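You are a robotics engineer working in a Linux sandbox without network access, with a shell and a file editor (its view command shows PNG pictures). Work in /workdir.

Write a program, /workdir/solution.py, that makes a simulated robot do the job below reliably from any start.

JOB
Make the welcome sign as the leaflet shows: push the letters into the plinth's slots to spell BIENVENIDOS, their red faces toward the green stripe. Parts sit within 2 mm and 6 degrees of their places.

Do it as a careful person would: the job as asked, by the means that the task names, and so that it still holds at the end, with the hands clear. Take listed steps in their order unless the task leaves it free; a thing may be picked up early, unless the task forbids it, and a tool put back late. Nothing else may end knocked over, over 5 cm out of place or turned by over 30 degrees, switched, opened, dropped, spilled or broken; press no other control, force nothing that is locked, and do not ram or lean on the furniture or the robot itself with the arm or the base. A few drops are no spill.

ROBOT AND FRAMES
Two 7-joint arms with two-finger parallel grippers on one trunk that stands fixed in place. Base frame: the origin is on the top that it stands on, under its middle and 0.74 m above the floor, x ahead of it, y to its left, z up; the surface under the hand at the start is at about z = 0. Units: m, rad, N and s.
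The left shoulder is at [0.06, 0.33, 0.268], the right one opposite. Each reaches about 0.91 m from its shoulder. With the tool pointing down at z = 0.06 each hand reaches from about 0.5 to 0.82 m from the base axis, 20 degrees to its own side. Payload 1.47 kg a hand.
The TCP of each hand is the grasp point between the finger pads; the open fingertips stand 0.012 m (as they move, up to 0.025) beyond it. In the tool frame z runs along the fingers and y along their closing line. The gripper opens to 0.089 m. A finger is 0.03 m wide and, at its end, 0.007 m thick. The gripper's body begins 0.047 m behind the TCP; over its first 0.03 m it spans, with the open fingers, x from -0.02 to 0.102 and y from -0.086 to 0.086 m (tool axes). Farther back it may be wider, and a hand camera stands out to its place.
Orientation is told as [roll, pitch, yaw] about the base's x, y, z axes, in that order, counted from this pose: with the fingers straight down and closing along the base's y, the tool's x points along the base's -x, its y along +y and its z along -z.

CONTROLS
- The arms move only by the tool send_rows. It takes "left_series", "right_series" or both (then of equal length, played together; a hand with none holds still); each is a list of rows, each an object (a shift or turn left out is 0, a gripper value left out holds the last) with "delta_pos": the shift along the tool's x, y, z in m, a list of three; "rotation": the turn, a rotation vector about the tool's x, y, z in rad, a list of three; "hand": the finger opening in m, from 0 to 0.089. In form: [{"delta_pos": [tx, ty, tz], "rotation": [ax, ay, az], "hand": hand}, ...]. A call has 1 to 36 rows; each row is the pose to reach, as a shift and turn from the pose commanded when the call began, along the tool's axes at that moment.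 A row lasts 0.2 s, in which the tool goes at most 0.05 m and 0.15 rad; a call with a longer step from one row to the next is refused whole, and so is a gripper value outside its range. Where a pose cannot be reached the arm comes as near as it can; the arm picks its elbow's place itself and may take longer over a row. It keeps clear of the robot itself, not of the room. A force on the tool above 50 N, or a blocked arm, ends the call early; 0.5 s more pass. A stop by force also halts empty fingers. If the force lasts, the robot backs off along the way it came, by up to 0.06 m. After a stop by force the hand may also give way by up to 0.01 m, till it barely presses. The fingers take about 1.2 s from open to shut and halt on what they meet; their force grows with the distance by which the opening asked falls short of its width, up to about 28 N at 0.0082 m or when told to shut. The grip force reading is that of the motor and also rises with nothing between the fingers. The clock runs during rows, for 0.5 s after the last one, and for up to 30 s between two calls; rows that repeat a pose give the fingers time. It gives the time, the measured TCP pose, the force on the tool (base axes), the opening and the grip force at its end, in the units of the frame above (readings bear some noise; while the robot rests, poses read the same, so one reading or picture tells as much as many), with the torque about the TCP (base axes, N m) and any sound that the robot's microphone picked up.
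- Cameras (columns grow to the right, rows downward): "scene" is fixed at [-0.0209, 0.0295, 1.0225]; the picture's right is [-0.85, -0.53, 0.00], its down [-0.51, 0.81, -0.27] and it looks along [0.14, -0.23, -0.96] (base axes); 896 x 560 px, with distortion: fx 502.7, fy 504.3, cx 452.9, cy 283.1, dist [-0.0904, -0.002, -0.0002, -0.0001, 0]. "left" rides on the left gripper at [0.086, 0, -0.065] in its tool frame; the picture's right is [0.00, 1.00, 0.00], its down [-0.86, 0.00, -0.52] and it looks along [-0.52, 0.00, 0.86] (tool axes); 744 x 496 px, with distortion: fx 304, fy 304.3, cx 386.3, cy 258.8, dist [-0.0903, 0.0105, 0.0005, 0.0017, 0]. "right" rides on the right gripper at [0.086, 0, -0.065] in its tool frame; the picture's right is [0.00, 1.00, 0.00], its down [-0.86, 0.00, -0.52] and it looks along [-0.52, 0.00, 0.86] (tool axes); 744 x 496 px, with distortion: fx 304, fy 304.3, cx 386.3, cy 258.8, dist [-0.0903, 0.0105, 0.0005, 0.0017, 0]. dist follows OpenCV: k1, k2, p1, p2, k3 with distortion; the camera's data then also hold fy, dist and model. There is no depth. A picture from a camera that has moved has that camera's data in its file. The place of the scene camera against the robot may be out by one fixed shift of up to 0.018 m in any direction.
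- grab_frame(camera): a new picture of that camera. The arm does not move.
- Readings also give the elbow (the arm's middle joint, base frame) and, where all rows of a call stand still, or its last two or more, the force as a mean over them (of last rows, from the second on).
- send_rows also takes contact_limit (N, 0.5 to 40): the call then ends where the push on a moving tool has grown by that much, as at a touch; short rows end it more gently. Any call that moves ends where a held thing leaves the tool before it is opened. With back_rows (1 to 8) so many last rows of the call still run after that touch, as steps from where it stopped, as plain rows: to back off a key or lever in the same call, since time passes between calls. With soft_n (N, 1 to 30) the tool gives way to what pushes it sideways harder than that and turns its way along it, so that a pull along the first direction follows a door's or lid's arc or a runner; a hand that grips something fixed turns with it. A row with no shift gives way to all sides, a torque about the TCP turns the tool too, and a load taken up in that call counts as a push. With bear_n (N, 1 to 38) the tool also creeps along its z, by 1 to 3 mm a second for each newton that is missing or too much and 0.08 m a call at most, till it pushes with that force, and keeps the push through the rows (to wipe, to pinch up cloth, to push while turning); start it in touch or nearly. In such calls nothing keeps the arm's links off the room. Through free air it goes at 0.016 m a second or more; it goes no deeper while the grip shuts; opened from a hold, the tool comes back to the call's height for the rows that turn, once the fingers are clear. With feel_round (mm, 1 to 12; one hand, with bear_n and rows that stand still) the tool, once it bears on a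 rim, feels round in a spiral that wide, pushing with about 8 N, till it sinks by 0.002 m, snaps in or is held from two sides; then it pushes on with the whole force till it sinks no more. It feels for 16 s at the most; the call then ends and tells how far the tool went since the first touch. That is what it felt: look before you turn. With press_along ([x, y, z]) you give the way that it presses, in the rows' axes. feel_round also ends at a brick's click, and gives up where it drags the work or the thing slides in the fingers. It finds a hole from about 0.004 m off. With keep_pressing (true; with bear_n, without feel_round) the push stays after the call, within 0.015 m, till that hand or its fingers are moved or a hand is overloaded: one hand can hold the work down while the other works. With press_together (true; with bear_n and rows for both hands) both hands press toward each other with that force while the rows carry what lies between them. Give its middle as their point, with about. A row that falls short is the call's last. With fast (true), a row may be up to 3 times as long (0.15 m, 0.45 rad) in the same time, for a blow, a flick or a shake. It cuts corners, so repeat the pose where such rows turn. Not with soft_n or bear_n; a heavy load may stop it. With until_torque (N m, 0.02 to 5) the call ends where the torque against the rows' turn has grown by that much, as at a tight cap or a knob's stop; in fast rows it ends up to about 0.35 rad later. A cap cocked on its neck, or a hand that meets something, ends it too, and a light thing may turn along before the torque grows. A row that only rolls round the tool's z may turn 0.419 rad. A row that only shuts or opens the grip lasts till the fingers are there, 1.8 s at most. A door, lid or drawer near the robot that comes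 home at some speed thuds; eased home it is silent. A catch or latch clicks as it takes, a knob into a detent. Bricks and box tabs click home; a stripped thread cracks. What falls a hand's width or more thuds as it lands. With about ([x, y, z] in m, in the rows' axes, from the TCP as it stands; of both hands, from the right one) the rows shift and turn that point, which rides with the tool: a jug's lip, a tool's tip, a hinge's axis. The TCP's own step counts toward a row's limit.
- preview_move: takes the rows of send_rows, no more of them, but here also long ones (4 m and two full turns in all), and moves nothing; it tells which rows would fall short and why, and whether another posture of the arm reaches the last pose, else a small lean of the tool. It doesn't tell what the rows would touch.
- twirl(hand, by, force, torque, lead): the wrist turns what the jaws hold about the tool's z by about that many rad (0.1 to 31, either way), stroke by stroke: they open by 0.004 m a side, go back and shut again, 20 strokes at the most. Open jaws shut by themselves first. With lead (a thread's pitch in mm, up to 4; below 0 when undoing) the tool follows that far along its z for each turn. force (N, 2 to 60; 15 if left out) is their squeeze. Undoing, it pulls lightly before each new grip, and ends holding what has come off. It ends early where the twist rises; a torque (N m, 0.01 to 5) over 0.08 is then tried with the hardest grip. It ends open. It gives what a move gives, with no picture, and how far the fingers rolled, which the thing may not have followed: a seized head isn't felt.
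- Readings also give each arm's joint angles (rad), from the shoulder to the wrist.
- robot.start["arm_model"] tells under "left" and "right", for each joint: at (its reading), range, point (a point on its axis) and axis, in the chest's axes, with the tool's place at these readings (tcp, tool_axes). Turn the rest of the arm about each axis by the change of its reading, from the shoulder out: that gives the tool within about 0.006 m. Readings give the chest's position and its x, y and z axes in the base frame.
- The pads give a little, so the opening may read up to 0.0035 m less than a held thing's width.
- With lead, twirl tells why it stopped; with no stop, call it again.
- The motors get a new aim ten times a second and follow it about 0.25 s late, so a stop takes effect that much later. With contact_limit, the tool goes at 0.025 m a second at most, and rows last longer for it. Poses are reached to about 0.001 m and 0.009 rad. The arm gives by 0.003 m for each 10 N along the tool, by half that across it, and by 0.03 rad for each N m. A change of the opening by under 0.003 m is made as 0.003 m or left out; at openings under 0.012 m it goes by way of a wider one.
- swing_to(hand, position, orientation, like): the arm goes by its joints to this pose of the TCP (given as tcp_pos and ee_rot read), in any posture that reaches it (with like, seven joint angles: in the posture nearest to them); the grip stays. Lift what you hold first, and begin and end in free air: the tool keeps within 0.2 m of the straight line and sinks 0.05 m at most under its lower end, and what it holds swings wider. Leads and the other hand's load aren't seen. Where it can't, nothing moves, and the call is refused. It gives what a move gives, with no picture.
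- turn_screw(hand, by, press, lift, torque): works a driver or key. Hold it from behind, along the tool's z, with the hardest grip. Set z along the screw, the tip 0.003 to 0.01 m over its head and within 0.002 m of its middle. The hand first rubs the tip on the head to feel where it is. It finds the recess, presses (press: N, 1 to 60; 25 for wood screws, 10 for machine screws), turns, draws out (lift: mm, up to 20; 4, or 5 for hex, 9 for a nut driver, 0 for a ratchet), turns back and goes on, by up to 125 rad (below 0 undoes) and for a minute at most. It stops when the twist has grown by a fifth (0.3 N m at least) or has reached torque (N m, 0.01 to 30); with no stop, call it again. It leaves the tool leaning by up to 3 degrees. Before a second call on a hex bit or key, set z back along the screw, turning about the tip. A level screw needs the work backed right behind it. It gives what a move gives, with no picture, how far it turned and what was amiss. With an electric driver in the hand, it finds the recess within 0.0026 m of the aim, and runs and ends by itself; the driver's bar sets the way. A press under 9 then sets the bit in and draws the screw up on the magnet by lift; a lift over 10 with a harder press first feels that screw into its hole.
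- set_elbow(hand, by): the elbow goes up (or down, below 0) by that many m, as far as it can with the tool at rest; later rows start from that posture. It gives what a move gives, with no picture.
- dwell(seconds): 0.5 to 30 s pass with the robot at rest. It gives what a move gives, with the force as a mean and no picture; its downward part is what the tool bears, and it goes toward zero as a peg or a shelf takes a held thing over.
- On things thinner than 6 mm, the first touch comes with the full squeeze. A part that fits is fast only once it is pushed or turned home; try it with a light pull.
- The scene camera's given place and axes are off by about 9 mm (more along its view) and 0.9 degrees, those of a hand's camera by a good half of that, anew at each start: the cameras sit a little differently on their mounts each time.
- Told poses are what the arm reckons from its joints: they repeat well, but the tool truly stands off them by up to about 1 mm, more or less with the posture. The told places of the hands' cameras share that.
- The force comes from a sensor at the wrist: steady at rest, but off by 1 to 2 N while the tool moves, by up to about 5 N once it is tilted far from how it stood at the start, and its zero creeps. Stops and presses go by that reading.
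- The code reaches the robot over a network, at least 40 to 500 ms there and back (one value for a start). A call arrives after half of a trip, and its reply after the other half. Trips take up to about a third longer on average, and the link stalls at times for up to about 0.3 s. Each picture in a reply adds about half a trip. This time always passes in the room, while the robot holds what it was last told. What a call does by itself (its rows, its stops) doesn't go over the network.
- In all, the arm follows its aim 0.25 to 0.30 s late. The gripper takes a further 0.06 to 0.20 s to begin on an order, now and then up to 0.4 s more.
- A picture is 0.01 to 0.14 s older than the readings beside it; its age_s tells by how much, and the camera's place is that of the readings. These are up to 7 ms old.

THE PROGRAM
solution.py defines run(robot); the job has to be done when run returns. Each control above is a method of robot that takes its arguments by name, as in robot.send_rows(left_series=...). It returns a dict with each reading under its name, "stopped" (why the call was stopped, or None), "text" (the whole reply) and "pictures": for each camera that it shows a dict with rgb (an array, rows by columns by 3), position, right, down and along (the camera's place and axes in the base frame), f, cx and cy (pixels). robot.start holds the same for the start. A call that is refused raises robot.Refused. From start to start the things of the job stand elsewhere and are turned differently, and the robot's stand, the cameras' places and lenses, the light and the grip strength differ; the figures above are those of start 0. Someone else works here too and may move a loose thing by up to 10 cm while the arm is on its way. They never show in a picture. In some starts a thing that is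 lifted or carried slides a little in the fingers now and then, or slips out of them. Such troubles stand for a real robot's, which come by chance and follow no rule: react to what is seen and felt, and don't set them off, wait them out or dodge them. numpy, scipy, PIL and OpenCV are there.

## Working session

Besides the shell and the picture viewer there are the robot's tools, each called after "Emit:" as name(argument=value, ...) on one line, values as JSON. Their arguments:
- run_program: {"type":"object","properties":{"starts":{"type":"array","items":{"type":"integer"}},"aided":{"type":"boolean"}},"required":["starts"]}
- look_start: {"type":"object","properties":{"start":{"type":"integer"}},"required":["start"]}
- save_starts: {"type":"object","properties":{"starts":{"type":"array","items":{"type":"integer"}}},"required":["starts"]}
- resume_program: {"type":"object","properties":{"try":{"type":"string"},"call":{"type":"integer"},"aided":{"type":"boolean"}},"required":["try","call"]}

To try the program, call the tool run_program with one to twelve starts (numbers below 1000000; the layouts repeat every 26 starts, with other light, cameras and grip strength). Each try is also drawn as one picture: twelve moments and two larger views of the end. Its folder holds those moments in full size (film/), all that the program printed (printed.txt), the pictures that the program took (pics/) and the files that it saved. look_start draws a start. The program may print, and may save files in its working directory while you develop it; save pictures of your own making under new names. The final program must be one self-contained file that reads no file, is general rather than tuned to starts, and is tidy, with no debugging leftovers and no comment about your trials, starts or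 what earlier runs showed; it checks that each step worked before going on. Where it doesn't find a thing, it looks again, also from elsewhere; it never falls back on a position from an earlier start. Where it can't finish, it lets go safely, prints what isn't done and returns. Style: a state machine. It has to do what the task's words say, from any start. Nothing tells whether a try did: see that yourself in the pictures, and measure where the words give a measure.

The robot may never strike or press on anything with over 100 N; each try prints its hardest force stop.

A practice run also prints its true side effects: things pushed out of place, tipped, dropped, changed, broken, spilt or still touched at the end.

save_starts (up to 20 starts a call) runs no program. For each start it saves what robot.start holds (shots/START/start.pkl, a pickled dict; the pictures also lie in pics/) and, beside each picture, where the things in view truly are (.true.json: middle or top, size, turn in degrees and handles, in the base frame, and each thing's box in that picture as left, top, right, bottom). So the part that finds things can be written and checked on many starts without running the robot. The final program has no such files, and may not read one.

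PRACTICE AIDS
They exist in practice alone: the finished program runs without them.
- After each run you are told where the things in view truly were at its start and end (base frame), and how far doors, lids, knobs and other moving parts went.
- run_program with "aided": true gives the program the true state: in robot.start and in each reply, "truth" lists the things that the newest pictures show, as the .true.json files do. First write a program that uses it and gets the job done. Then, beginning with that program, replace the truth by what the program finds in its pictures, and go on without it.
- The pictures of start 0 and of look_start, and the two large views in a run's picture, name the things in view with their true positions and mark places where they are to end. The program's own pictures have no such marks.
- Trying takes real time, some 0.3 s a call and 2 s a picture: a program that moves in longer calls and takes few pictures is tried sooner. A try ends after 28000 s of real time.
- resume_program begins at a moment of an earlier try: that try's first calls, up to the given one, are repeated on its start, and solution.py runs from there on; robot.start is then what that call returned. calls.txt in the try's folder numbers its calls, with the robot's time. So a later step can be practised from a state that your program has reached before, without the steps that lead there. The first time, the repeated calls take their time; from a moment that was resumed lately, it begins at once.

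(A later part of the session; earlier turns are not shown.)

View /workdir/runs/034_start158/film.png

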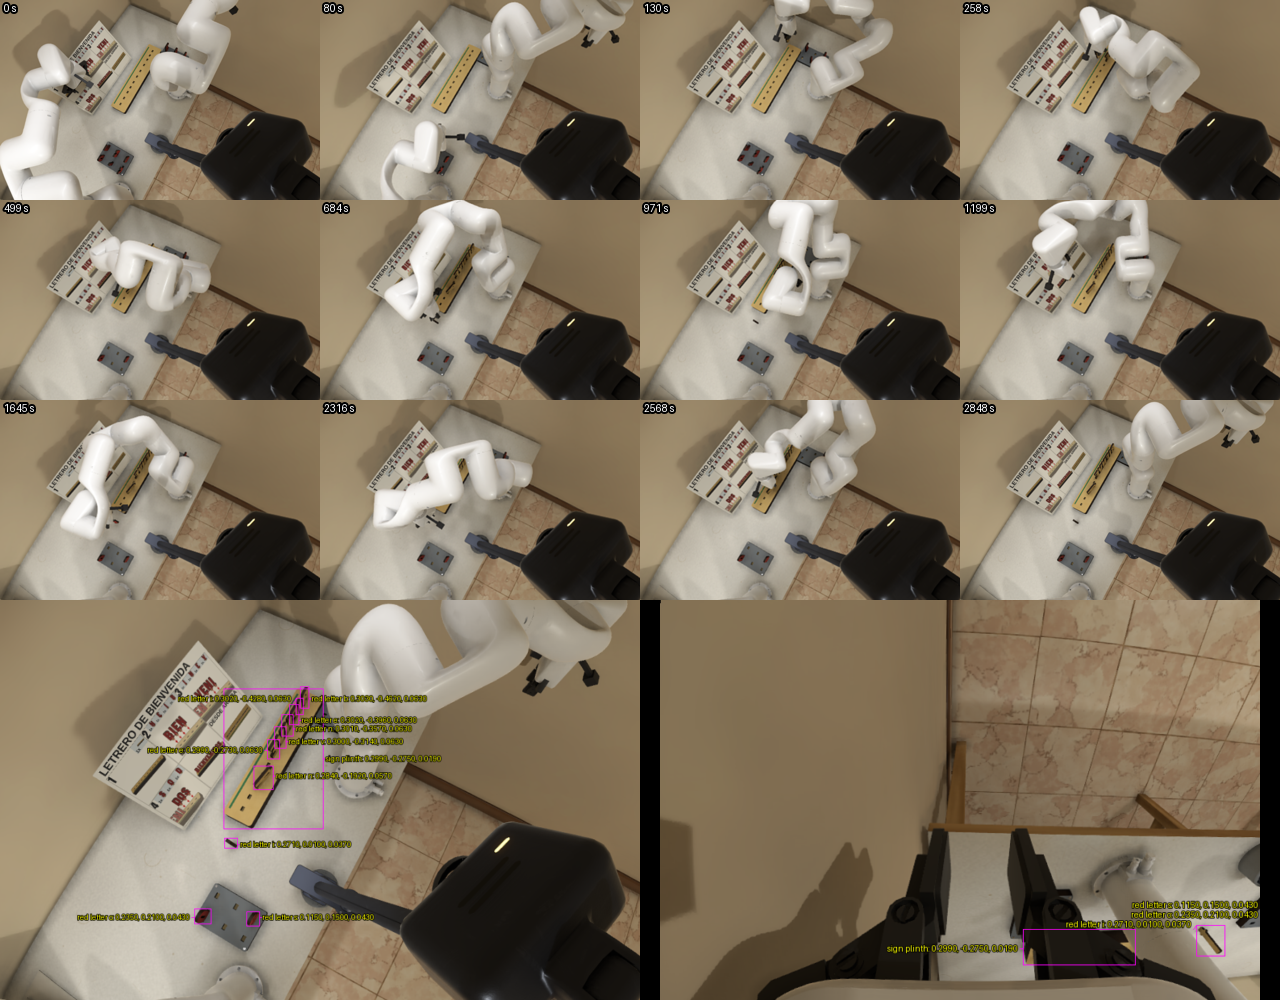

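```bash
cd /workdir; md5sum solution.py; ls runs/034_start158 | head; ls runs/034_start158/pics | wc -l; head -c 1500 runs/034_start158/calls.txt; echo; tail -8 /tmp/t9_all.txt | cut -c1-200
```

```text
caf586599df2f4a3aca4ad2bd8e08275  solution.py
calls.txt
film
film.png
pics
printed.txt
solution.py
308
1 1.9 s send_rows
2 3.7 s send_rows
3 6.0 s send_rows
4 8.0 s send_rows
5 9.8 s swing_to
6 11.7 s swing_to
7 13.4 s swing_to
8 14.6 s dwell
9 14.8 s grab_frame
10 17.9 s swing_to
11 19.6 s swing_to
12 22.0 s swing_to
13 24.4 s swing_to
14 27.0 s swing_to
15 28.1 s dwell
16 28.3 s grab_frame
17 30.7 s swing_to
18 32.4 s swing_to
19 33.6 s dwell
20 33.7 s grab_frame
21 36.0 s swing_to
22 37.2 s dwell
23 37.4 s grab_frame
24 39.4 s swing_to
25 40.6 s dwell
26 40.8 s grab_frame
27 48.0 s swing_to
28 50.5 s swing_to
29 52.7 s swing_to
30 54.8 s swing_to
31 57.2 s swing_to
32 60.2 s swing_to
33 63.1 s swing_to
34 64.3 s dwell
35 64.5 s grab_frame
36 67.2 s swing_to
37 68.4 s dwell
38 68.6 s grab_frame
39 71.1 s swing_to
40 72.3 s dwell
41 72.5 s grab_frame
42 79.6 s swing_to
43 81.1 s swing_to
44 82.3 s dwell
45 82.5 s grab_frame
46 84.6 s swing_to
47 85.8 s dwell
48 86.0 s grab_frame
49 87.5 s swing_to
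50 88.7 s dwell
51 88.9 s grab_frame
52 91.4 s swing_to
53 93.5 s swing_to
54 97.4 s swing_to
55 99.6 s swing_to
56 102.1 s swing_to
57 103.3 s dwell
58 103.5 s grab_frame
59 106.5 s swing_to
60 107.7 s dwell
61 107.9 s grab_frame
62 109.2 s swing_to
63 110.4 s dwell
64 110.6 s grab_frame
65 113.2 s swing_to
66 115.4 s swing_to
67 116.3 s send_rows
68 117.5 s dwell
69 117.7 s grab_frame
70 119.2 s send_rows
71 121.5 s send_rows
72 123.0 s send_rows
73 124.8 s send_rows
74 126.4 s send_rows
75 130.2 s swing_to
76 131.3 s send_rows
77 132.5 s dwell
78 132.7 s grab_frame
79 136.4 s sen
021_start15 134 I [ 275. -421.    5.] [-0.  1. -0.] None drag ('right', array([ 265., -391.,   37.]), array([ -0., -20.,   0.])) 5
022_start112 1142 N [  52. -312.   75.] [ 0.27 -0.12  0.96] None drag None 15
022_start112 2338 N [108.  -8.   4.] [ 0.  1. -0.] None drag None 22
033_start15 652 O [293. -51.   4.] [0. 1. 0.] None drag ('left', array([293., -46.,  33.]), array([ 28., 106.,   0.])) 6
033_start21 143 I [227. 147.  54.] [-0.06 -0.32  0.95] None drag ('left', array([236., 147., 114.]), array([-35.,  61.,   0.])) 11
Counter({'HAND_OVER': 36, 'LAY_DOWN': 29, 'CARRY': 22, None: 5})
```

```bash
cd /workdir/runs/034_start158; ls pics | grep png | sed -n 25,50p | tr '\n' ' '; echo; awk '{printf "%s:%s:%s ", $1,$2,substr($4,1,4)} NR%12==0{print ""}' calls.txt | sed -n 15,27p; cat /workdir/dev/mont.py | head -30
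```

```text
1060_right.png 1064_right.png 1076_right.png 1080_right.png 1098_right.png 1102_right.png 1105_right.png 1110_right.png 1114_right.png 1126_right.png 1130_right.png 1165_right.png 1169_right.png 117_right.png 1200_right.png 1204_right.png 1233_right.png 1237_right.png 1240_right.png 1243_right.png 1247_right.png 1261_right.png 1265_right.png 1298_right.png 129_right.png 1302_right.png 
169:286.9:send 170:289.3:send 171:290.8:send 172:292.3:send 173:293.9:send 174:296.4:swin 175:298.0:swin 176:299.2:send 177:300.4:dwel 178:300.5:grab 179:304.3:send 180:307.0:send 
181:308.1:dwel 182:308.3:grab 183:309.4:send 184:311.0:send 185:314.4:send 186:316.3:send 187:318.3:send 188:319.8:send 189:323.0:swin 190:324.3:swin 191:325.2:send 192:326.4:dwel 
193:326.6:grab 194:328.2:send 195:330.5:send 196:332.0:send 197:333.8:send 198:335.3:send 199:337.2:swin 200:340.0:swin 201:341.2:send 202:342.4:dwel 203:342.5:grab 204:346.3:send 
205:348.9:send 206:350.1:dwel 207:350.2:grab 208:351.3:send 209:352.9:send 210:356.3:send 211:358.2:send 212:360.2:send 213:361.7:send 214:364.3:swin 215:367.1:swin 216:369.6:swin 
217:372.9:swin 218:375.7:swin 219:376.6:send 220:377.8:dwel 221:378.0:grab 222:379.4:send 223:381.8:send 224:383.3:send 225:384.8:send 226:386.4:send 227:389.0:swin 228:390.1:send 
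229:391.3:dwel 230:391.5:grab 231:395.1:send 232:397.7:send 233:398.9:dwel 234:399.0:grab 235:400.1:send 236:401.7:send 237:403.9:send 238:405.8:send 239:406.7:send 240:407.7:send 
241:409.9:send 242:411.8:send 243:412.8:send 244:413.7:send 245:416.0:send 246:417.9:send 247:418.9:send 248:419.8:send 249:422.2:send 250:424.1:send 251:425.1:send 252:426.0:send 
253:428.1:send 254:430.0:send 255:431.0:send 256:431.9:send 257:434.1:send 258:436.1:send 259:437.0:send 260:437.9:send 261:440.4:send 262:442.4:send 263:444.3:send 264:446.2:send 
265:448.0:send 266:449.6:send 267:452.5:swin 268:453.4:send 269:454.6:dwel 270:454.8:grab 271:456.2:send 272:458.6:send 273:460.1:send 274:461.8:send 275:463.4:send 276:465.9:swin 
277:467.1:send 278:468.3:dwel 279:468.4:grab 280:472.2:send 281:474.7:send 282:475.9:dwel 283:476.1:grab 284:477.1:send 285:478.7:send 286:480.8:send 287:482.8:send 288:483.7:send 
289:484.6:send 290:486.9:send 291:488.8:send 292:489.8:send 293:490.8:send 294:492.9:send 295:494.9:send 296:495.8:send 297:496.7:send 298:498.9:send 299:499.9:send 300:500.8:send 
301:503.0:send 302:505.0:send 303:505.9:send 304:506.8:send 305:508.9:send 306:509.8:send 307:510.7:send 308:512.8:send 309:513.7:send 310:514.6:send 311:516.9:send 312:517.8:send 
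313:519.1:send 314:520.4:swin 315:521.5:send 316:522.7:dwel 317:522.9:grab 318:526.6:send 319:529.2:send 320:530.4:dwel 321:530.6:grab 322:531.6:send 323:533.2:send 324:535.4:send 
import cv2,numpy as np,sys,pickle
def mont(files,out,cols,sc=1.0):
    ims=[cv2.imread(f) for f in files]
    ims=[cv2.resize(i,None,fx=sc,fy=sc,interpolation=cv2.INTER_AREA) for i in ims]
    h=max(i.shape[0] for i in ims);w=max(i.shape[1] for i in ims)
    rows=(len(ims)+cols-1)//cols
    M=np.zeros((rows*h,cols*w,3),np.uint8)
    for k,i in enumerate(ims):
        M[k//cols*h:k//cols*h+i.shape[0],k%cols*w:k%cols*w+i.shape[1]]=i
    cv2.imwrite(out,M)
if __name__=='__main__':
    mont(sys.argv[4:],sys.argv[1],int(sys.argv[2]),float(sys.argv[3]))
```

```bash
cd /workdir/runs/034_start158/pics; python3 /workdir/dev/mont.py /tmp/m158.png 2 1.0 207_right.png 221_right.png 230_right.png 234_right.png 279_right.png 283_right.png 2>&1 | tail -3; ls | grep -E '^(2[0-9][0-9])_' | tr '\n' ' '
```

```text
         ~~~~~~~~~~^^^^^^^^^^^^^^^^^^^^^^^^^^^^^^^^^^^^^^^^^^^^^^^^^
cv2.error: OpenCV(4.12.0) /io/opencv/modules/imgproc/src/resize.cpp:4208: error: (-215:Assertion failed) !ssize.empty() in function 'resize'

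201_right.json 201_right.png 212_right.json 212_right.png 217_right.json 217_right.png 229_right.json 229_right.png 240_right.json 240_right.png 244_right.json 244_right.png 260_right.json 260_right.png 269_right.json 269_right.png 274_right.json 274_right.png 
```

View /tmp/m158.png

```text
The path /tmp/m158.png does not exist. Please provide a valid path.
```

```bash
cd /workdir/runs/034_start158; ls pics | grep png | sort -n | head -60 | tr '\n' ' '; echo; grep grab calls.txt | head -58 | awk '{printf "%s ", $1}'; echo; cat pics/229_right.json | head -c 700
```

```text
000_left.png 000_right.png 000_scene.png 011_left.png 020_right.png 025_right.png 029_right.png 032_right.png 044_left.png 048_left.png 052_left.png 057_left.png 061_left.png 064_left.png 074_right.png 077_right.png 081_right.png 087_right.png 098_right.png 103_right.png 117_right.png 129_right.png 134_right.png 145_right.png 155_right.png 160_right.png 173_right.png 185_right.png 189_right.png 201_right.png 212_right.png 217_right.png 229_right.png 240_right.png 244_right.png 260_right.png 269_right.png 274_right.png 312_right.png 321_right.png 326_right.png 361_right.png 366_right.png 398_right.png 402_right.png 443_right.png 447_right.png 451_right.png 456_right.png 462_right.png 465_right.png 469_right.png 474_right.png 486_right.png 490_right.png 525_right.png 529_right.png 563_right.png 568_right.png 611_right.png 
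9 16 20 23 26 35 38 41 45 48 51 58 61 64 69 78 82 94 104 108 118 127 131 143 153 157 168 178 182 193 203 207 221 230 234 270 279 283 317 321 352 356 395 399 403 407 413 416 420 424 435 439 473 477 510 514 556 559 
{"position": [0.2349, 0.0618, 0.2555], "right": [-1.0, 0.0032, -0.0034], "down": [0.0011, 0.8548, 0.519], "along": [0.0045, 0.519, -0.8548], "f": 304.0, "cx": 386.3, "cy": 258.8, "fy": 304.3, "dist": [-0.0903, 0.0105, 0.0005, 0.0017, 0], "model": "radial", "age_s": 0.126}
```

```bash
cd /workdir/runs/034_start158/pics; python3 /workdir/dev/mont.py /tmp/m158.png 2 1.0 244_right.png 260_right.png 269_right.png 274_right.png 321_right.png 326_right.png 2>&1 | tail -3
```

```text
(no output)
```

View /tmp/m158.png

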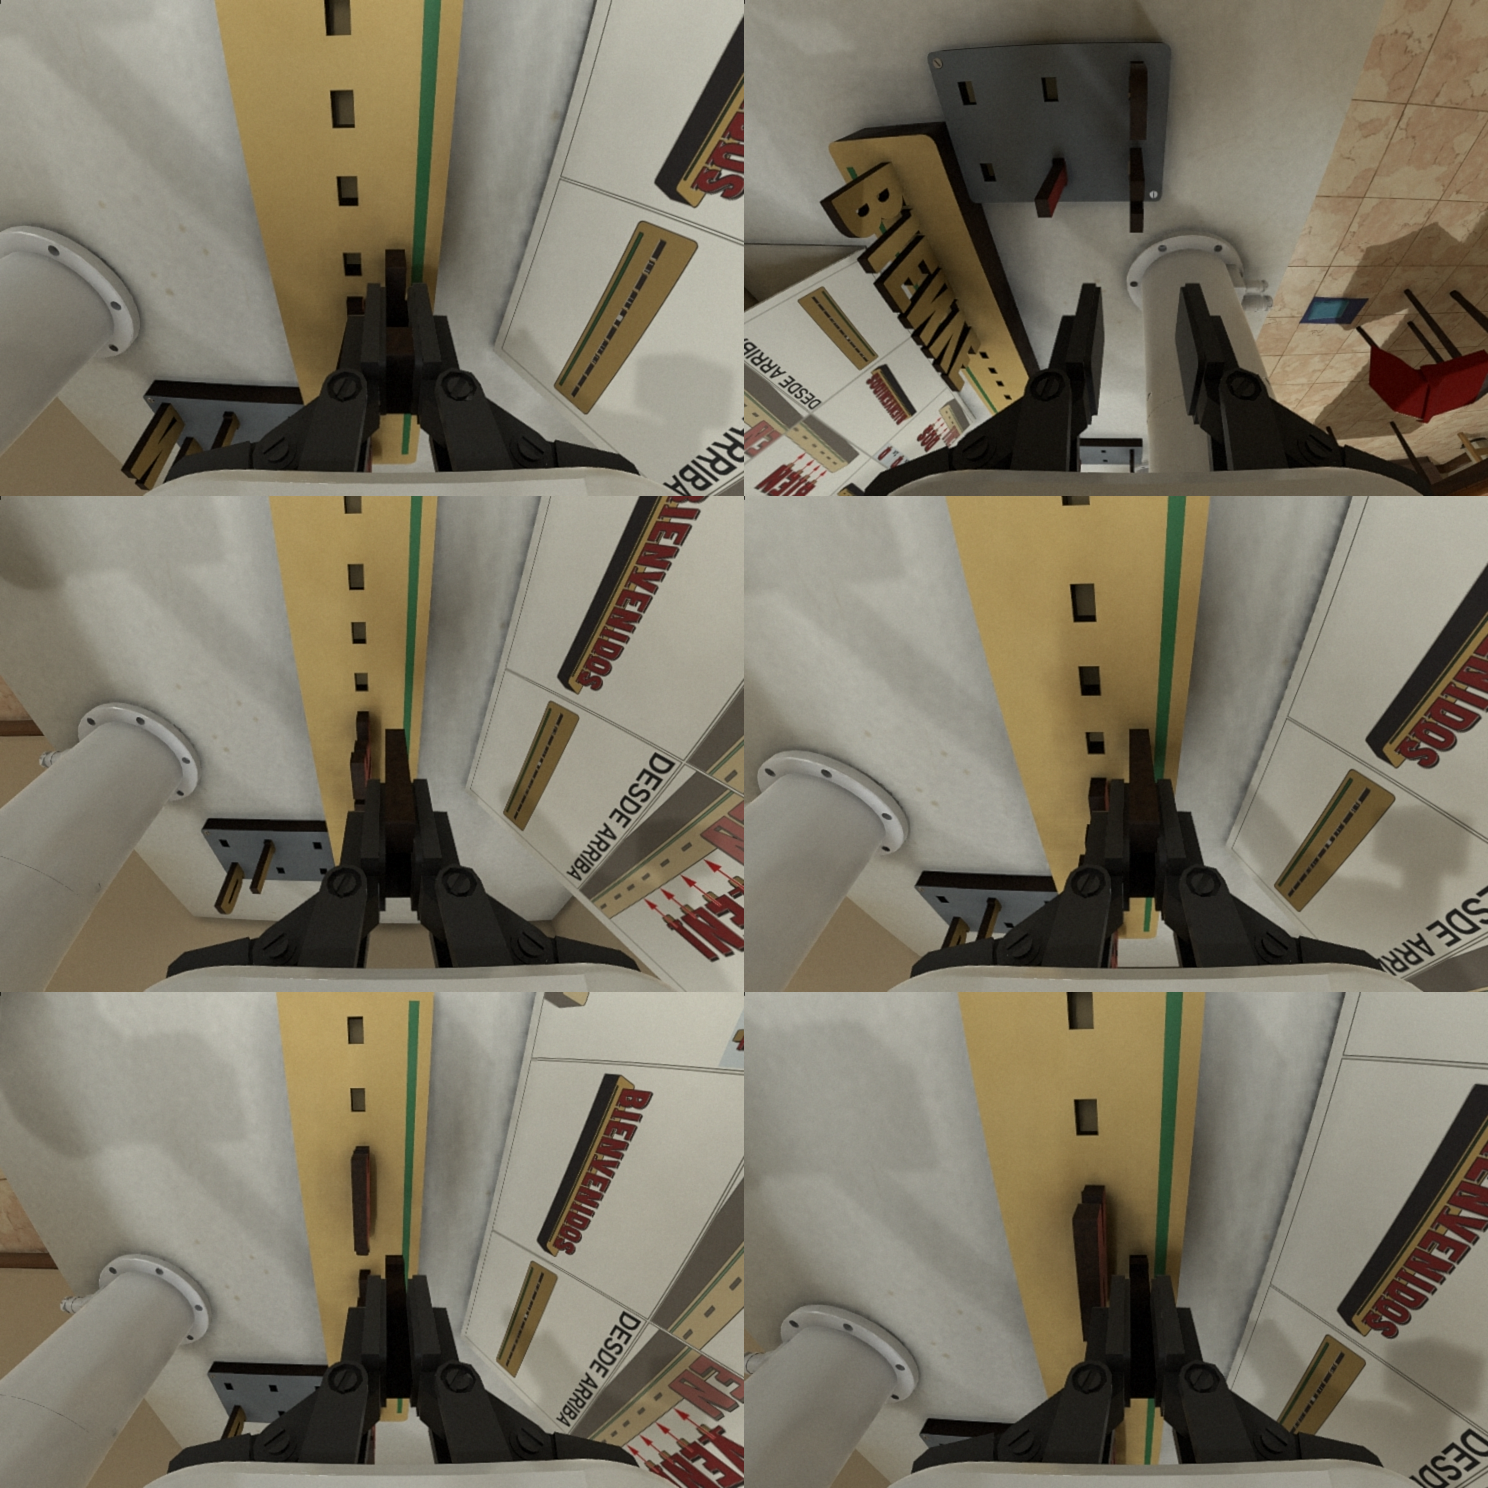

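```bash
cd /workdir; cat dev/src/f3_hold.py; cat dev/src/f1_letters.py | cut -c1-150 | grep -v '^\s*"[A-Z]": ' | sed -n 1,110p; cat dev/lib.py
```

```text
# ---------------------------------------------------------------------------------------------
# A letter in the fingers.  Its hold is its pose in the tool's frame.  It is gripped from above by its
# faces, with the hand's camera ahead of it in reading direction.
# ---------------------------------------------------------------------------------------------

GRIP_HEIGHT = 0.051             # of the TCP over the letter's foot
LEANS = np.radians((0, 7, -7, 14, -14))     # of the hand, where it has to keep off the robot's columns
MOST_TILT = 0.35                # of a letter in the fingers, if it is to go into its slot
PIVOT = 0.02                    # beyond the TCP: a pushed letter turns between the fingertips
SLIDE_SPREADS = np.array([0.0012, 0.005, 0.025])


def usual_hold(glyph, lean=0.0):
    """The hold of a hand that leans so far ahead; off the letter's middle if need be, to miss the letter before it."""
    behind = FINGER_WIDTH / 2 + max(-lean, 0) * (LETTER_HEIGHT - GRIP_HEIGHT + PIVOT)
    ahead = max(behind + 0.0025 - glyph.half_width, 0)
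    return slipped(inverse(pose((ahead, 0, GRIP_HEIGHT), (np.pi, 0, 0))), (0, 0, lean))


def slipped(hold, slide):
    """The hold after a slide between the pads: along the tool's x, along its z and about its y."""
    return pose((slide[0], 0, slide[1] + PIVOT), (0, slide[2], 0)) @ raised(hold, -PIVOT)


def slide_between(before, after):
    step = raised(after, -PIVOT) @ inverse(raised(before, -PIVOT))
    return np.array([step[0, 3], step[2, 3], turn_of(step)[1]])


def rim_bearings(eye, hold, glyph):
    """The angles under which the hand's camera, at eye in the tool's frame, sees a held letter's corners."""
    x, _, z = (apply(hold, on_side(glyph.rim, 0)) - eye).T
    return np.arctan2(z, -x), np.hypot(x, z)


def outline_spread(picture, hold, glyph):
    """How far, in rad, a held letter's dark outline reaches beyond what is expected, at its top and at its foot.

    Where an end of the outline does not show against its background, that is infinite.
    """
    eye = picture.mount[:3, 3]
    corners, distances = rim_bearings(eye, hold, glyph)
    beyond = np.arange(-np.ptp(corners) / 2, 0.2, 0.0008)
    spread = np.full(2, np.inf)
    for end, (sense, corner) in enumerate(((-1, corners.argmin()), (1, corners.argmax()))):
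        scan = corners[corner] + sense * beyond
        arc = eye[::2] + distances[corner] * np.column_stack((-np.cos(scan), np.sin(scan)))
        light = np.mean([picture.colours_at(apply(picture.tool, on_side(arc, side)))[:, :2]
                         for side in (-0.3, 0, 0.3)], axis=(0, 2))
        lit = np.flatnonzero(np.minimum(light[:-12], light[12:]) > 0.24)
        if len(lit) and 20 <= lit[0] < len(light) - 30:
            near = np.arange(max(lit[0] - 60, 12), lit[0] + 12)     # a soft shadow may lie between edge and light
            sharpest = near[((light[near + 5] - light[near - 5]) / (light[near + 5] + 0.15)).argmax()]
            edge = slice(sharpest - 10, sharpest + 12)
            rising = np.maximum.accumulate(light[edge])
            spread[end] = np.interp((rising[0] + rising[-1]) / 2, rising, beyond[edge])
    return spread


def estimate_hold(picture, hold, glyph, resting=False):
    """The hold that explains the letter's outline in a picture, and maybe that it is resting on the plinth."""
    spread = outline_spread(picture, hold, glyph)

    def outline(slide):
        corners = rim_bearings(picture.mount[:3, 3], slipped(hold, slide), glyph)[0]
        return np.array([-corners.min(), corners.max()])

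    def errors(slide):
        top, foot = np.where(np.isfinite(spread), outline(slide) - outline(np.zeros(3)) - spread, 0) / (0.005, 0.003)
        along, down, turn = slide / SLIDE_SPREADS
        found = [foot, along, *np.arcsinh((top, down, turn))]       # these three are at times far off
        if resting:
            lowest = apply(picture.tool @ slipped(hold, slide), on_side(glyph.rim, 0))[:, 2].min()
            found.append((lowest - PLINTH_HEIGHT) / 0.0004)
        return found

    fits = [least_squares(errors, (0, sag, 0), x_scale=SLIDE_SPREADS) for sag in (0.0, 0.02)]
    return slipped(hold, min(fits, key=lambda result: result.cost).x)


# ---------------------------------------------------------------------------------------------
# The letters.  A letter's frame lies under the middle of its foot bar, x in reading direction,
# y away from the red face, z up.
# ---------------------------------------------------------------------------------------------

THICKNESS, LETTER_HEIGHT = 0.009, 0.061
TAB_WIDTH, TAB_LENGTH = 0.014, 0.012
LETTER_MIDDLE = np.array([0, 0, (LETTER_HEIGHT - TAB_LENGTH) / 2])
FOOT_GAP = 0.0005               # between a seated letter's foot bar and the top it stands in
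RED = (1, -1, 0)
LEGIBLE = 0.7                   # the least likeness to a glyph that counts

# The red faces in mm, as x, z, x, z, ...: the outline counter-clockwise, then the holes clockwise.
FACES = {
           16.3, 43, 16.3, 51, 14.5, 56, 10.5, 59.7, 4, 61, -17.4, 61),
          (-3.6, 28.5, 0, 28.5, 3, 26.5, 3.6, 22, 3, 18, 0, 16, -3.6, 16),
          (-3.6, 49.8, 0, 49.8, 2.6, 47.5, 2.6, 41, 0, 39, -3.6, 39)],
           3, 61, -17.2, 61),
          (-3.3, 50.3, 0, 50.3, 2.5, 48.5, 3.3, 45, 3.3, 21, 2.5, 17.5, 0, 15.7, -3.3, 15.7)],
           -15.9, 61)],
           0, 61.3, -7.5, 60.3, -13, 57, -16.2, 51, -17.2, 43, -17.2, 22, -16.3, 15, -13.5, 9, -8.5, 5, -17.2, 5),
          (-3.5, 47, -1.8, 50.3, 1.8, 50.3, 3.5, 47, 3.5, 18, 1.8, 15, -1.8, 15, -3.5, 18)],
           -3, 46, -2.5, 49.5, 0, 50.8, 2.3, 49, 3, 43.5, 15.8, 43.5, 15.3, 51, 12.5, 57, 7, 60.3, 0, 61.3,
           -7, 60.3, -12.5, 57, -15.8, 51.5, -16.6, 46, -15, 39.5, -11, 34, -4, 28.7, 1.5, 24, 3.2, 19.5, 2.5, 16.5,
           0, 15, -2.7, 16.5, -3.5, 22.8, -16.3, 22.8, -16, 15, -13.5, 9, -8.5, 5, -16.6, 5)],
TAB = np.array([(-7, 0), (-7, -10.5), (-5.5, -12), (5.5, -12), (7, -10.5), (7, 0)]) / 1000
FACE_GRID = np.array([(x, z) for x in np.arange(-0.022, 0.0221, 0.002) for z in np.arange(-0.003, 0.0651, 0.002)])
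FRONT, BACK = -1, 1


def on_side(flat, side):
    """Points given by their x and z, on the front (red) or back (tan) side of a letter."""
    return np.insert(np.asarray(flat, float), 1, side * THICKNESS / 2, axis=-1)


class Glyph:
    """The shape of one kind of letter."""

    def __init__(self, name):
        self.name = name
        self.loops = [np.reshape(loop, (-1, 2)) / 1000 for loop in FACES[name]]
        self.half_width = self.loops[0][:, 0].max()
        self.rim = np.vstack((self.loops[0], TAB))
        self.corners = np.vstack([on_side(self.rim, side) for side in (FRONT, BACK)])
        self.cover = np.clip(0.5 + self.depth_inside(FACE_GRID) / 0.002, 0, 1)

    def depth_inside(self, flat):
        """How far each point lies inside of the red face's outline."""
        depths = np.array([[cv2.pointPolygonTest(loop.astype(np.float32) * 1000, tuple(point * 1000), True)
                            for point in flat] for loop in self.loops]) / 1000
        depths[1:] *= -1
        return depths.min(axis=0)


GLYPHS = {name: Glyph(name) for name in FACES}


def face_likeness(picture, places, half_width=np.inf):
    """How like each glyph's red face (columns) the picture is at each place of a letter (rows), from -1 to 1."""
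    window = abs(FACE_GRID[:, 0]) < half_width
    points = on_side(FACE_GRID[window], FRONT) @ places[:, :3, :3].transpose(0, 2, 1) + places[:, None, :3, 3]
    rgb = picture.colours_at(points)
    paint = (rgb @ RED) * is_red(rgb)
    paint = np.clip(paint / np.maximum(0.7 * np.percentile(paint, 80, axis=1, keepdims=True), 0.06), 0, 1)
    covers = np.array([glyph.cover[window] for glyph in GLYPHS.values()])
    return unit(paint - paint.mean(axis=1, keepdims=True)) @ unit(covers - covers.mean(axis=1, keepdims=True)).T


def facing(picture, place):
    """The cosine of the angle at which the camera sees a letter's red face; zero if it is out of the picture."""
    corners = apply(place, [(x, 0, z) for x in (-0.02, 0.02) for z in (0, LETTER_HEIGHT)])
    cosine = unit(corners.mean(axis=0) - picture.frame[:3, 3]) @ place[:3, 1]
    return cosine * picture.shows(picture.project(corners)).all()


def stands_at(picture, glyph, place):
    """Whether the picture shows this letter's red face in a slot, at the right height and upright."""
    if facing(picture, place) < 0.4:
        return False
    offsets = list(product(np.arange(-3, 4) * 0.0006, np.arange(-4, 10) * 0.0006, np.radians(np.arange(-8, 9, 2))))
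    places = place @ np.array([pose((x, 0, z), (0, turn, 0)) for x, z, turn in offsets])
    likeness = face_likeness(picture, places, glyph.half_width + 0.0025)
    own = likeness[:, list(GLYPHS).index(glyph.name)]
    _, z, turn = offsets[own.argmax()]
    NOTE("stands", glyph.name, "%.2f %.2f %.2f" % (facing(picture, place), own.max(), likeness.max()), np.multiply(offsets[own.argmax()], (1000, 1000,
    return own.max() > max(LEGIBLE, likeness.max() - 0.015) and abs(z) < 0.002 and abs(turn) < np.radians(5)


import glob,json,pickle,sys,time,os
from PIL import Image
exec(''.join(open(f).read() for f in sorted(glob.glob('/workdir/dev/src/*.py'))))
def NOTE(*a): print("   note",*a)
np.set_printoptions(precision=4, suppress=True, linewidth=220)
def load(path,tool,mount=None):
    d=json.load(open(path[:-4]+'.json'));d['rgb']=np.array(Image.open(path).convert('RGB'))
    p=Picture(d,tool,inverse(tool)@told_camera(d) if mount is None else mount);p.path=path;p.raw=d['rgb'];return p
def pics(run,cam): return [load(f) for f in sorted(glob.glob(f'/workdir/runs/{run}/pics/*_{cam}.png'))]
def yaw_of(P): return np.degrees(np.arctan2(P[1,0],P[0,0]))
def draw(p,pts,sc=2,col=(255,0,255),img=None):
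    if img is None: img=cv2.resize(p.raw[...,::-1],None,fx=sc,fy=sc,interpolation=cv2.INTER_CUBIC)
    for u,v in p.project(pts): cv2.circle(img,(int(((u+.5)*sc-.5)*16),int(((v+.5)*sc-.5)*16)),12,col,-1,cv2.LINE_AA,4)
    return img
def runlog(run):
    log=pickle.load(open(f'/workdir/runs/{run}/log.pkl','rb'))
    fs=sorted(glob.glob(f'/workdir/runs/{run}/pics/*.png'),key=lambda f:int(os.path.basename(f).split('_')[0]));fs=[f for f in fs if '/000_' not in f]
    g=[e for e in log if e['control']=='grab_frame']
    assert len(g)==len(fs),(len(g),len(fs))
    for e,f in zip(g,fs): e['file']=f;e['cam']=e['args']['camera']
    return log
def pic_of(e,mount=None): return load(e['file'],e['tools'][e['cam']],(e['mounts'].get(e['cam']) if mount is None else mount))
sys.path.append('/workdir/dev');from mont import mont
```

```bash
cd /workdir; cat dev/src/d_vision.py; sed -n 1,140p dev/src/e_plinth.py
```

```text
# ---------------------------------------------------------------------------------------------
# Pictures and edge fitting
# ---------------------------------------------------------------------------------------------

def told_camera(data):
    axes = np.column_stack((data["right"], data["down"], data["along"]))
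    return pose(data["position"], Rotation.from_matrix(axes).as_rotvec())


def sample(image, pixels):
    """An image's values at these pixels; zero outside of it."""
    flat = pixels.reshape(-1, 2).astype(np.float32)
    padded = np.vstack((flat, np.zeros((-len(flat) % 256, 2), np.float32))).reshape(-1, 256, 2)
    found = cv2.remap(image, padded, None, cv2.INTER_LINEAR).reshape(-1, *image.shape[2:])
    return found[:len(flat)].reshape(pixels.shape[:-1] + image.shape[2:])


class Picture:
    """A hand camera's picture, balanced to a white bench.  mount is the camera's pose in the tool's frame."""

    def __init__(self, data, tool, mount):
        self.tool, self.mount = tool, mount
        self.focal = np.array([data["f"], data.get("fy", data["f"])])
        self.centre = np.array([data["cx"], data["cy"]])
        self.distortion = np.array(data.get("dist", np.zeros(5)), float)
        rgb = np.asarray(data["rgb"], np.float32)
        self.size = np.array(rgb.shape[1::-1])
        some = rgb[::6, ::6].reshape(-1, 3)
        bright = some[(some[:, 2] >= np.percentile(some[:, 2], 80)) & (some.max(axis=1) < 253)]
        self.rgb = rgb / np.maximum(np.median(bright if len(bright) else some, axis=0), 1)

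    @property
    def frame(self):
        return self.tool @ self.mount

    def pixels(self, points):
        """Where points, given in the camera's frame, show in the picture; far outside if they do not."""
        depth = np.maximum(points[..., 2], 1e-3)
        x, y = points[..., 0] / depth, points[..., 1] / depth
        square = np.minimum(x * x + y * y, 3.0)
        k1, k2, p1, p2, k3 = self.distortion
        scale = 1 + square * (k1 + square * (k2 + square * k3))
        inside = square < 3.0
        u = x * scale + inside * (2 * p1 * x * y + p2 * (square + 2 * x * x))
        v = y * scale + inside * (2 * p2 * x * y + p1 * (square + 2 * y * y))
        return np.clip(np.stack((u, v), axis=-1) * self.focal + self.centre, -2e4, 2e4)

    def project(self, points):
        return self.pixels(apply(inverse(self.frame), points))

    def shows(self, pixels, border=2):
        return ((pixels > border) & (pixels < self.size - 1 - border)).all(axis=-1)

    def rays(self, pixels):
        """The directions, in the base frame, in which these pixels look."""
        matrix = np.array([[self.focal[0], 0, self.centre[0]], [0, self.focal[1], self.centre[1]], [0, 0, 1]])
        flat = cv2.undistortPoints(np.array(pixels, float).reshape(-1, 1, 2), matrix, self.distortion)[:, 0]
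        return unit(np.column_stack((flat, np.ones(len(flat)))) @ self.frame[:3, :3].T)

    def colours_at(self, points):
        return sample(self.rgb, self.project(points))


def is_tan(rgb, palest=0.68):
    r, g, b = np.moveaxis(rgb, -1, 0)
    return (r > 0.22) & (g > 0.66 * r) & (g < 0.98 * r) & (b < palest * r)


def is_dark(rgb):
    return rgb.max(axis=-1) < 0.45


def is_brown(rgb):
    r, g, b = np.moveaxis(rgb, -1, 0)
    return (r < 0.3) & (g > 0.45 * r) & (g < r + 0.01) & (b < 0.84 * r + 0.01)


def is_green(rgb):
    r, g, b = np.moveaxis(rgb, -1, 0)
    return (g > 1.2 * r + 0.02) & (g > 1.1 * b)


def is_red(rgb):
    """The letters' red, also where a sheen makes it pale."""
    r, g, b = np.moveaxis(rgb, -1, 0)
    return (r > 0.12) & (r > 1.8 * g + 0.02) | (r > 0.4) & (r > 1.3 * g) & (b > 0.86 * g)


# Points on a thing's edges, in its own frame: where they are, the way along the edge, the way across
# it from the marked side to the other, and the weights of red, green and blue that fall across it.
Edges = namedtuple("Edges", "points along across weights")
RED_CHANNEL = (1, 0, 0)
WARMTH = (1, 0, -1)


def line_edges(corners, weights, spacing, trim=0.001):
    """Edges along a counter-clockwise outline in the plane z = 0, marked on its inside."""
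    corners = np.array(corners, float)
    points, along = [], []
    for start, end in zip(corners, np.roll(corners, -1, axis=0)):
        length = np.linalg.norm(end - start) - 2 * trim
        count = int(np.ceil(length / spacing))
        for share in (np.arange(count) + 0.5) / max(count, 1):
            points.append((*(start + unit(end - start) * (trim + share * length)), 0))
            along.append((*unit(end - start), 0))
    return Edges(np.array(points), np.array(along), np.cross(along, UP), np.tile(weights, (len(points), 1)))


def join_edges(parts):
    return Edges(*(np.concatenate(columns) for columns in zip(*parts)))


def rectangle(x, y, length, width):
    return [(x + a * length / 2, y + b * width / 2) for a, b in ((-1, -1), (1, -1), (1, 1), (-1, 1))]


Matches = namedtuple("Matches", "points pixels normals")


def match_edges(picture, seen_from, edges, reach, marked):
    """Finds a thing's edges within reach pixels of where they are expected.

    seen_from is the thing's pose in the camera's frame; marked tells the colour on the marked side.
    """
    pixels, ahead, outside = (picture.pixels(apply(seen_from, edges.points + 1e-4 * way))
                              for way in (0, edges.along, edges.across))
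    tangents = unit(ahead - pixels)
    normals = tangents[:, ::-1] * (1, -1)
    normals *= np.sign(dot(normals, outside - pixels))[:, None]
    keep = picture.shows(pixels, reach + 4)
    if not keep.any():
        return Matches(np.zeros((0, 3)), np.zeros((0, 2)), np.zeros((0, 2)))
    pixels, tangents, normals = pixels[keep], tangents[keep], normals[keep]
    offsets = np.arange(-reach - 3, reach + 3.01, 0.5)
    lines = pixels[:, None] + offsets[:, None] * normals[:, None]
    profiles = sum(sample(picture.rgb, lines + side * tangents[:, None]) for side in (-0.8, 0, 0.8)) / 3
    values = dot(profiles, edges.weights[keep][:, None])
    falls = cv2.GaussianBlur(values[:, :-2] - values[:, 2:], (7, 1), 1.2)
    rows = np.arange(len(falls))
    favoured = falls * (1 - 0.4 * (offsets[1:-1] / (reach + 1)) ** 2)
    peak = favoured[:, 5:-5].argmax(axis=1) + 5
    peak = peak + (falls[rows, peak + 1] > falls[rows, peak]) - (falls[rows, peak - 1] > falls[rows, peak])
    before, top, after = (falls[rows, peak + step] for step in (-1, 0, 1))
    shift = offsets[peak + 1] + 0.25 * (before - after) / np.minimum(before - 2 * top + after, -1e-9)
    good = (top >= before) & (top >= after) & (top > 0.02) & marked(profiles[rows, peak - 3])
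    return Matches(edges.points[keep][good], (pixels + shift[:, None] * normals)[good], normals[good])


def misses(picture, seen_from, matches):
    return dot(picture.pixels(apply(seen_from, matches.points)) - matches.pixels, matches.normals)


Sighting = namedtuple("Sighting", "picture edges marked")


def fit(sightings, poses_for, spreads, reaches):
    """The unknowns that best lay the edges of each sighting onto its picture.

    poses_for(unknowns) gives the pose of each sighted thing in its camera's frame.  The unknowns are
    expected within their spreads of zero.  Also returns the edge points that agree, for each sighting.
    """
    spreads = np.array(spreads, float)
    scaled = np.zeros(len(spreads))
    for reach in reaches:
        matched = [match_edges(s.picture, seen_from, s.edges, reach, s.marked)
                   for s, seen_from in zip(sightings, poses_for(scaled * spreads))]

        def errors(values):
            return np.concatenate([misses(s.picture, seen_from, matches) for s, seen_from, matches
                                   in zip(sightings, poses_for(values * spreads), matched)])

        now = errors(scaled)
        slopes = np.column_stack([(errors(scaled + step) - now) / 1e-3 for step in 1e-3 * np.eye(len(scaled))])
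        for width in np.geomspace(reach, max(reach / 5, 0.5), 6):
            weights = 1 / (1 + (now / width) ** 2) ** 2
            normal = slopes.T @ (weights[:, None] * slopes) + np.eye(len(scaled))
            scaled = scaled - np.linalg.solve(normal, slopes.T @ (weights * now) + scaled)
            now = errors(scaled)
    agreeing = [matches.points[abs(misses(s.picture, seen_from, matches)) < 0.8]
                for s, seen_from, matches in zip(sightings, poses_for(scaled * spreads), matched)]
    return scaled * spreads, agreeing


def nudge(values):
    return pose(values[:3], values[3:6])


def slid(frame, values):
    """The frame, shifted along its x and y and turned about its z."""
    return frame @ pose((values[0], values[1], 0), (0, 0, values[2]))


# ---------------------------------------------------------------------------------------------
# The plinth.  Its frame lies in the middle of its top, x in reading direction, y away from the stripe.
# ---------------------------------------------------------------------------------------------

WORD = "BIENVENIDOS"
PLINTH_LENGTH, PLINTH_WIDTH, PLINTH_HEIGHT = 0.445, 0.09, 0.038
SLOT_X = np.array([-186.7, -153.2, -121.3, -81.7, -38.6, 1.8, 41.4, 76.1, 109.3, 148.7, 187.5]) / 1000
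SLOT_LENGTH, SLOT_WIDTH = 0.014, 0.009
STRIPE_Y, STRIPE_LENGTH, STRIPE_WIDTH = -0.034, 0.405, 0.0058
ARM_ERROR = (0.0005,) * 3 + (0.0012,) * 3
FINGER_WIDTH, FINGER_THICKNESS = 0.03, 0.007
FINGERTIP = 0.0233              # beyond the TCP, with the fingers half open
MOUNT_ERROR = (0.006,) * 3 + (0.012,) * 3


def plinth_edges(empty):
    """The edges on the plinth's top, with those of the empty slots, which are given by their numbers."""
    outline = line_edges(rectangle(0, 0, PLINTH_LENGTH, PLINTH_WIDTH), WARMTH, 0.005, 0.008)
    stripe = rectangle(0, STRIPE_Y, STRIPE_LENGTH, STRIPE_WIDTH)
    slots = [rectangle(x, 0, SLOT_LENGTH, SLOT_WIDTH) for x in SLOT_X[empty]]
    return join_edges([outline, line_edges(stripe[::-1], RED_CHANNEL, 0.005, 0.0015)]
                      + [line_edges(slot[::-1], RED_CHANNEL, 0.0025, 0.0015) for slot in slots])


def plinth_likeness(pictures, plinths, empty):
    """How well the pictures bear out each of these poses of the plinth, and how much of it they show."""
    run = np.arange(-0.2, 0.201, 0.008)
    lengthwise = [(x, y) for x in np.linspace(-0.219, 0.219, 56) for y in (-0.022, 0.02, 0.04)]
    between = [(x + side * 0.011, 0) for x in SLOT_X[empty] for side in (-1, 1)]
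    beyond = [(x, y) for x in (-0.226, 0.226) for y in np.linspace(-0.04, 0.04, 9)]
    holes = [(x + side * 0.004, 0) for x in SLOT_X[empty] for side in (-1, 1)]
    groups = ((lengthwise + between, is_tan, 1), ([(x, STRIPE_Y) for x in run], is_green, 3),
              (beyond, is_tan, -3), ([(x, -0.05) for x in run], is_tan, -1))
    total = np.zeros(len(plinths))
    for picture in pictures:
        def colours(flat):
            points = np.column_stack((np.reshape(flat, (-1, 2)), np.zeros((len(flat), 1)), np.ones(len(flat))))
            return picture.colours_at(np.einsum("nij,kj->nki", plinths[:, :3], points))

        for flat, test, weight in groups:
            total += weight * test(colours(flat)).sum(axis=1)
        if holes:
            rims = colours(between)
            total += 3 * (is_tan(rims) & (colours(holes)[..., 0] < 0.75 * rims[..., 0])).sum(axis=1)
    return total


def guess_plinth(pictures, empty):
    """The plinth's pose to within a few mm, from its green stripe; None if the pictures do not show it."""
    step = 0.002
    grid = lattice(np.arange(0, 0.6, step), np.arange(-0.75, 0.55, step), [PLINTH_HEIGHT])[:, :, 0]
    guesses = []
    for picture in pictures:
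        green = is_green(picture.colours_at(grid)).astype(np.uint8)
        count, labels = cv2.connectedComponents(cv2.dilate(green, np.ones((3, 3))))
        sizes = np.bincount(labels[green > 0], minlength=count)
        for label in np.argsort(-sizes)[:5]:
            points = grid[(labels == label) & (green > 0)]
            if len(points) < 40:
                continue
            middle = points.mean(axis=0)
            spread, axes = np.linalg.svd(points - middle, full_matrices=False)[1:]
            if spread[1] / np.sqrt(len(points)) > 0.004 or spread[0] < 4 * spread[1]:
                continue
            for sense in (1, -1):
                line = pose(middle, np.arctan2(sense * axes[0, 1], sense * axes[0, 0]) * UP)
                guesses += [line @ pose((x, -STRIPE_Y, 0)) for x in np.arange(-0.2, 0.2, step)]
    if not guesses:
        return None
    scores = plinth_likeness(pictures, np.array(guesses), empty)
    return guesses[scores.argmax()] if scores.max() > 120 else None


def fit_plinth(picture, plinth, empty):
    """The plinth's pose as this picture shows it near the given one; None unless its edges bear that out."""
    def poses_for(values):
        return [inverse(picture.frame @ nudge(values[3:])) @ slid(plinth, values)]

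    sighting = Sighting(picture, plinth_edges(empty), is_tan)
    values, (agreeing,) = fit([sighting], poses_for, (0.02, 0.02, 0.05) + ARM_ERROR, (6, 3, 2))
    crosswise = (abs(abs(agreeing[:, 0]) - PLINTH_LENGTH / 2) < 1e-4) | (abs(agreeing[:, 1]) < 0.004)
    NOTE("fit_plinth", len(agreeing), crosswise.sum(), values[:3])
    return slid(plinth, values) if len(agreeing) > 50 and crosswise.sum() > min(4 * len(empty), 8) else None


def fingertip_edges(gap):
    """The outer edges and the ends of the half-open fingertips on the camera's side, in the tool's frame."""
    outer = gap / 2 + FINGER_THICKNESS
    rows = []
    for side in (-1, 1):
        rows += [((side * outer, FINGERTIP - back), (0, 1), (side, 0)) for back in np.linspace(0.001, 0.011, 11)]
        rows += [((side * (outer - inward), FINGERTIP), (1, 0), (0, 1)) for inward in np.linspace(0.001, 0.004, 7)]
    points, along, across = (np.insert(np.array(column, float), 0, 0, axis=1) for column in zip(*rows))
    return Edges(points + (FINGER_WIDTH / 2, 0, 0), along, across, np.tile(-np.array(RED_CHANNEL), (len(rows), 1)))


def guess_mount(pictures, gap):
    """The camera's mount to within a few mm, from where the pictures show the dark fingertips."""
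    edges = fingertip_edges(gap)
    shifts = lattice(*[np.arange(-0.021, 0.022, 0.0015)] * 3).reshape(-1, 1, 3)
    contrast = np.zeros(len(shifts))
    for picture in pictures:
        for side in (-1, 1):
            points = apply(picture.tool, edges.points + side * 0.001 * edges.across - shifts)
            contrast -= side * is_dark(picture.colours_at(points)).sum(axis=1)
    return shifted(pictures[0].mount, shifts[contrast >= contrast.max() - 1].mean(axis=(0, 1)))


def calibrate(pictures, gap, empty):
    """A hand camera's mount and the plinth's pose, from pictures of the plinth and the fingertips.

    The pictures are taken from several sides.  Returns None unless each of them bears the result out.
    """
    sightings = ([Sighting(picture, plinth_edges(empty), is_tan) for picture in pictures]
                 + [Sighting(picture, fingertip_edges(gap), is_dark) for picture in pictures])

    def attempt(mount):
        for picture in pictures:
            picture.mount = mount
        guess = guess_plinth(pictures, empty)
        if guess is None:
            return 0, None, None

        def poses_for(values):
            placed, camera = raised(slid(guess, values), values[3]), mount @ nudge(values[4:])
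            return ([inverse(picture.tool @ camera @ nudge(values[10 + 6 * k:])) @ placed
                     for k, picture in enumerate(pictures)] + [inverse(camera)] * len(pictures))

        spreads = (0.02, 0.02, 0.05, 0.001) + MOUNT_ERROR + ARM_ERROR * len(pictures)
        values, agreeing = fit(sightings, poses_for, spreads, (10, 7, 4, 2, 2))
        return min(map(len, agreeing[:len(pictures)])), mount @ nudge(values[4:]), slid(guess, values)

    rough, tips = guess_mount(pictures, gap), pose((FINGER_WIDTH / 2, 0, FINGERTIP))
    tilts = lattice((0, -0.025, 0.025), (0, -0.025, 0.025), [0]).reshape(-1, 3)
    support, *result = max((attempt(tips @ pose(turn=tilt) @ inverse(tips) @ rough) for tilt in tilts),
                           key=lambda tried: tried[0])
    NOTE("calibrate", support)
    return result if support > 160 else None
```

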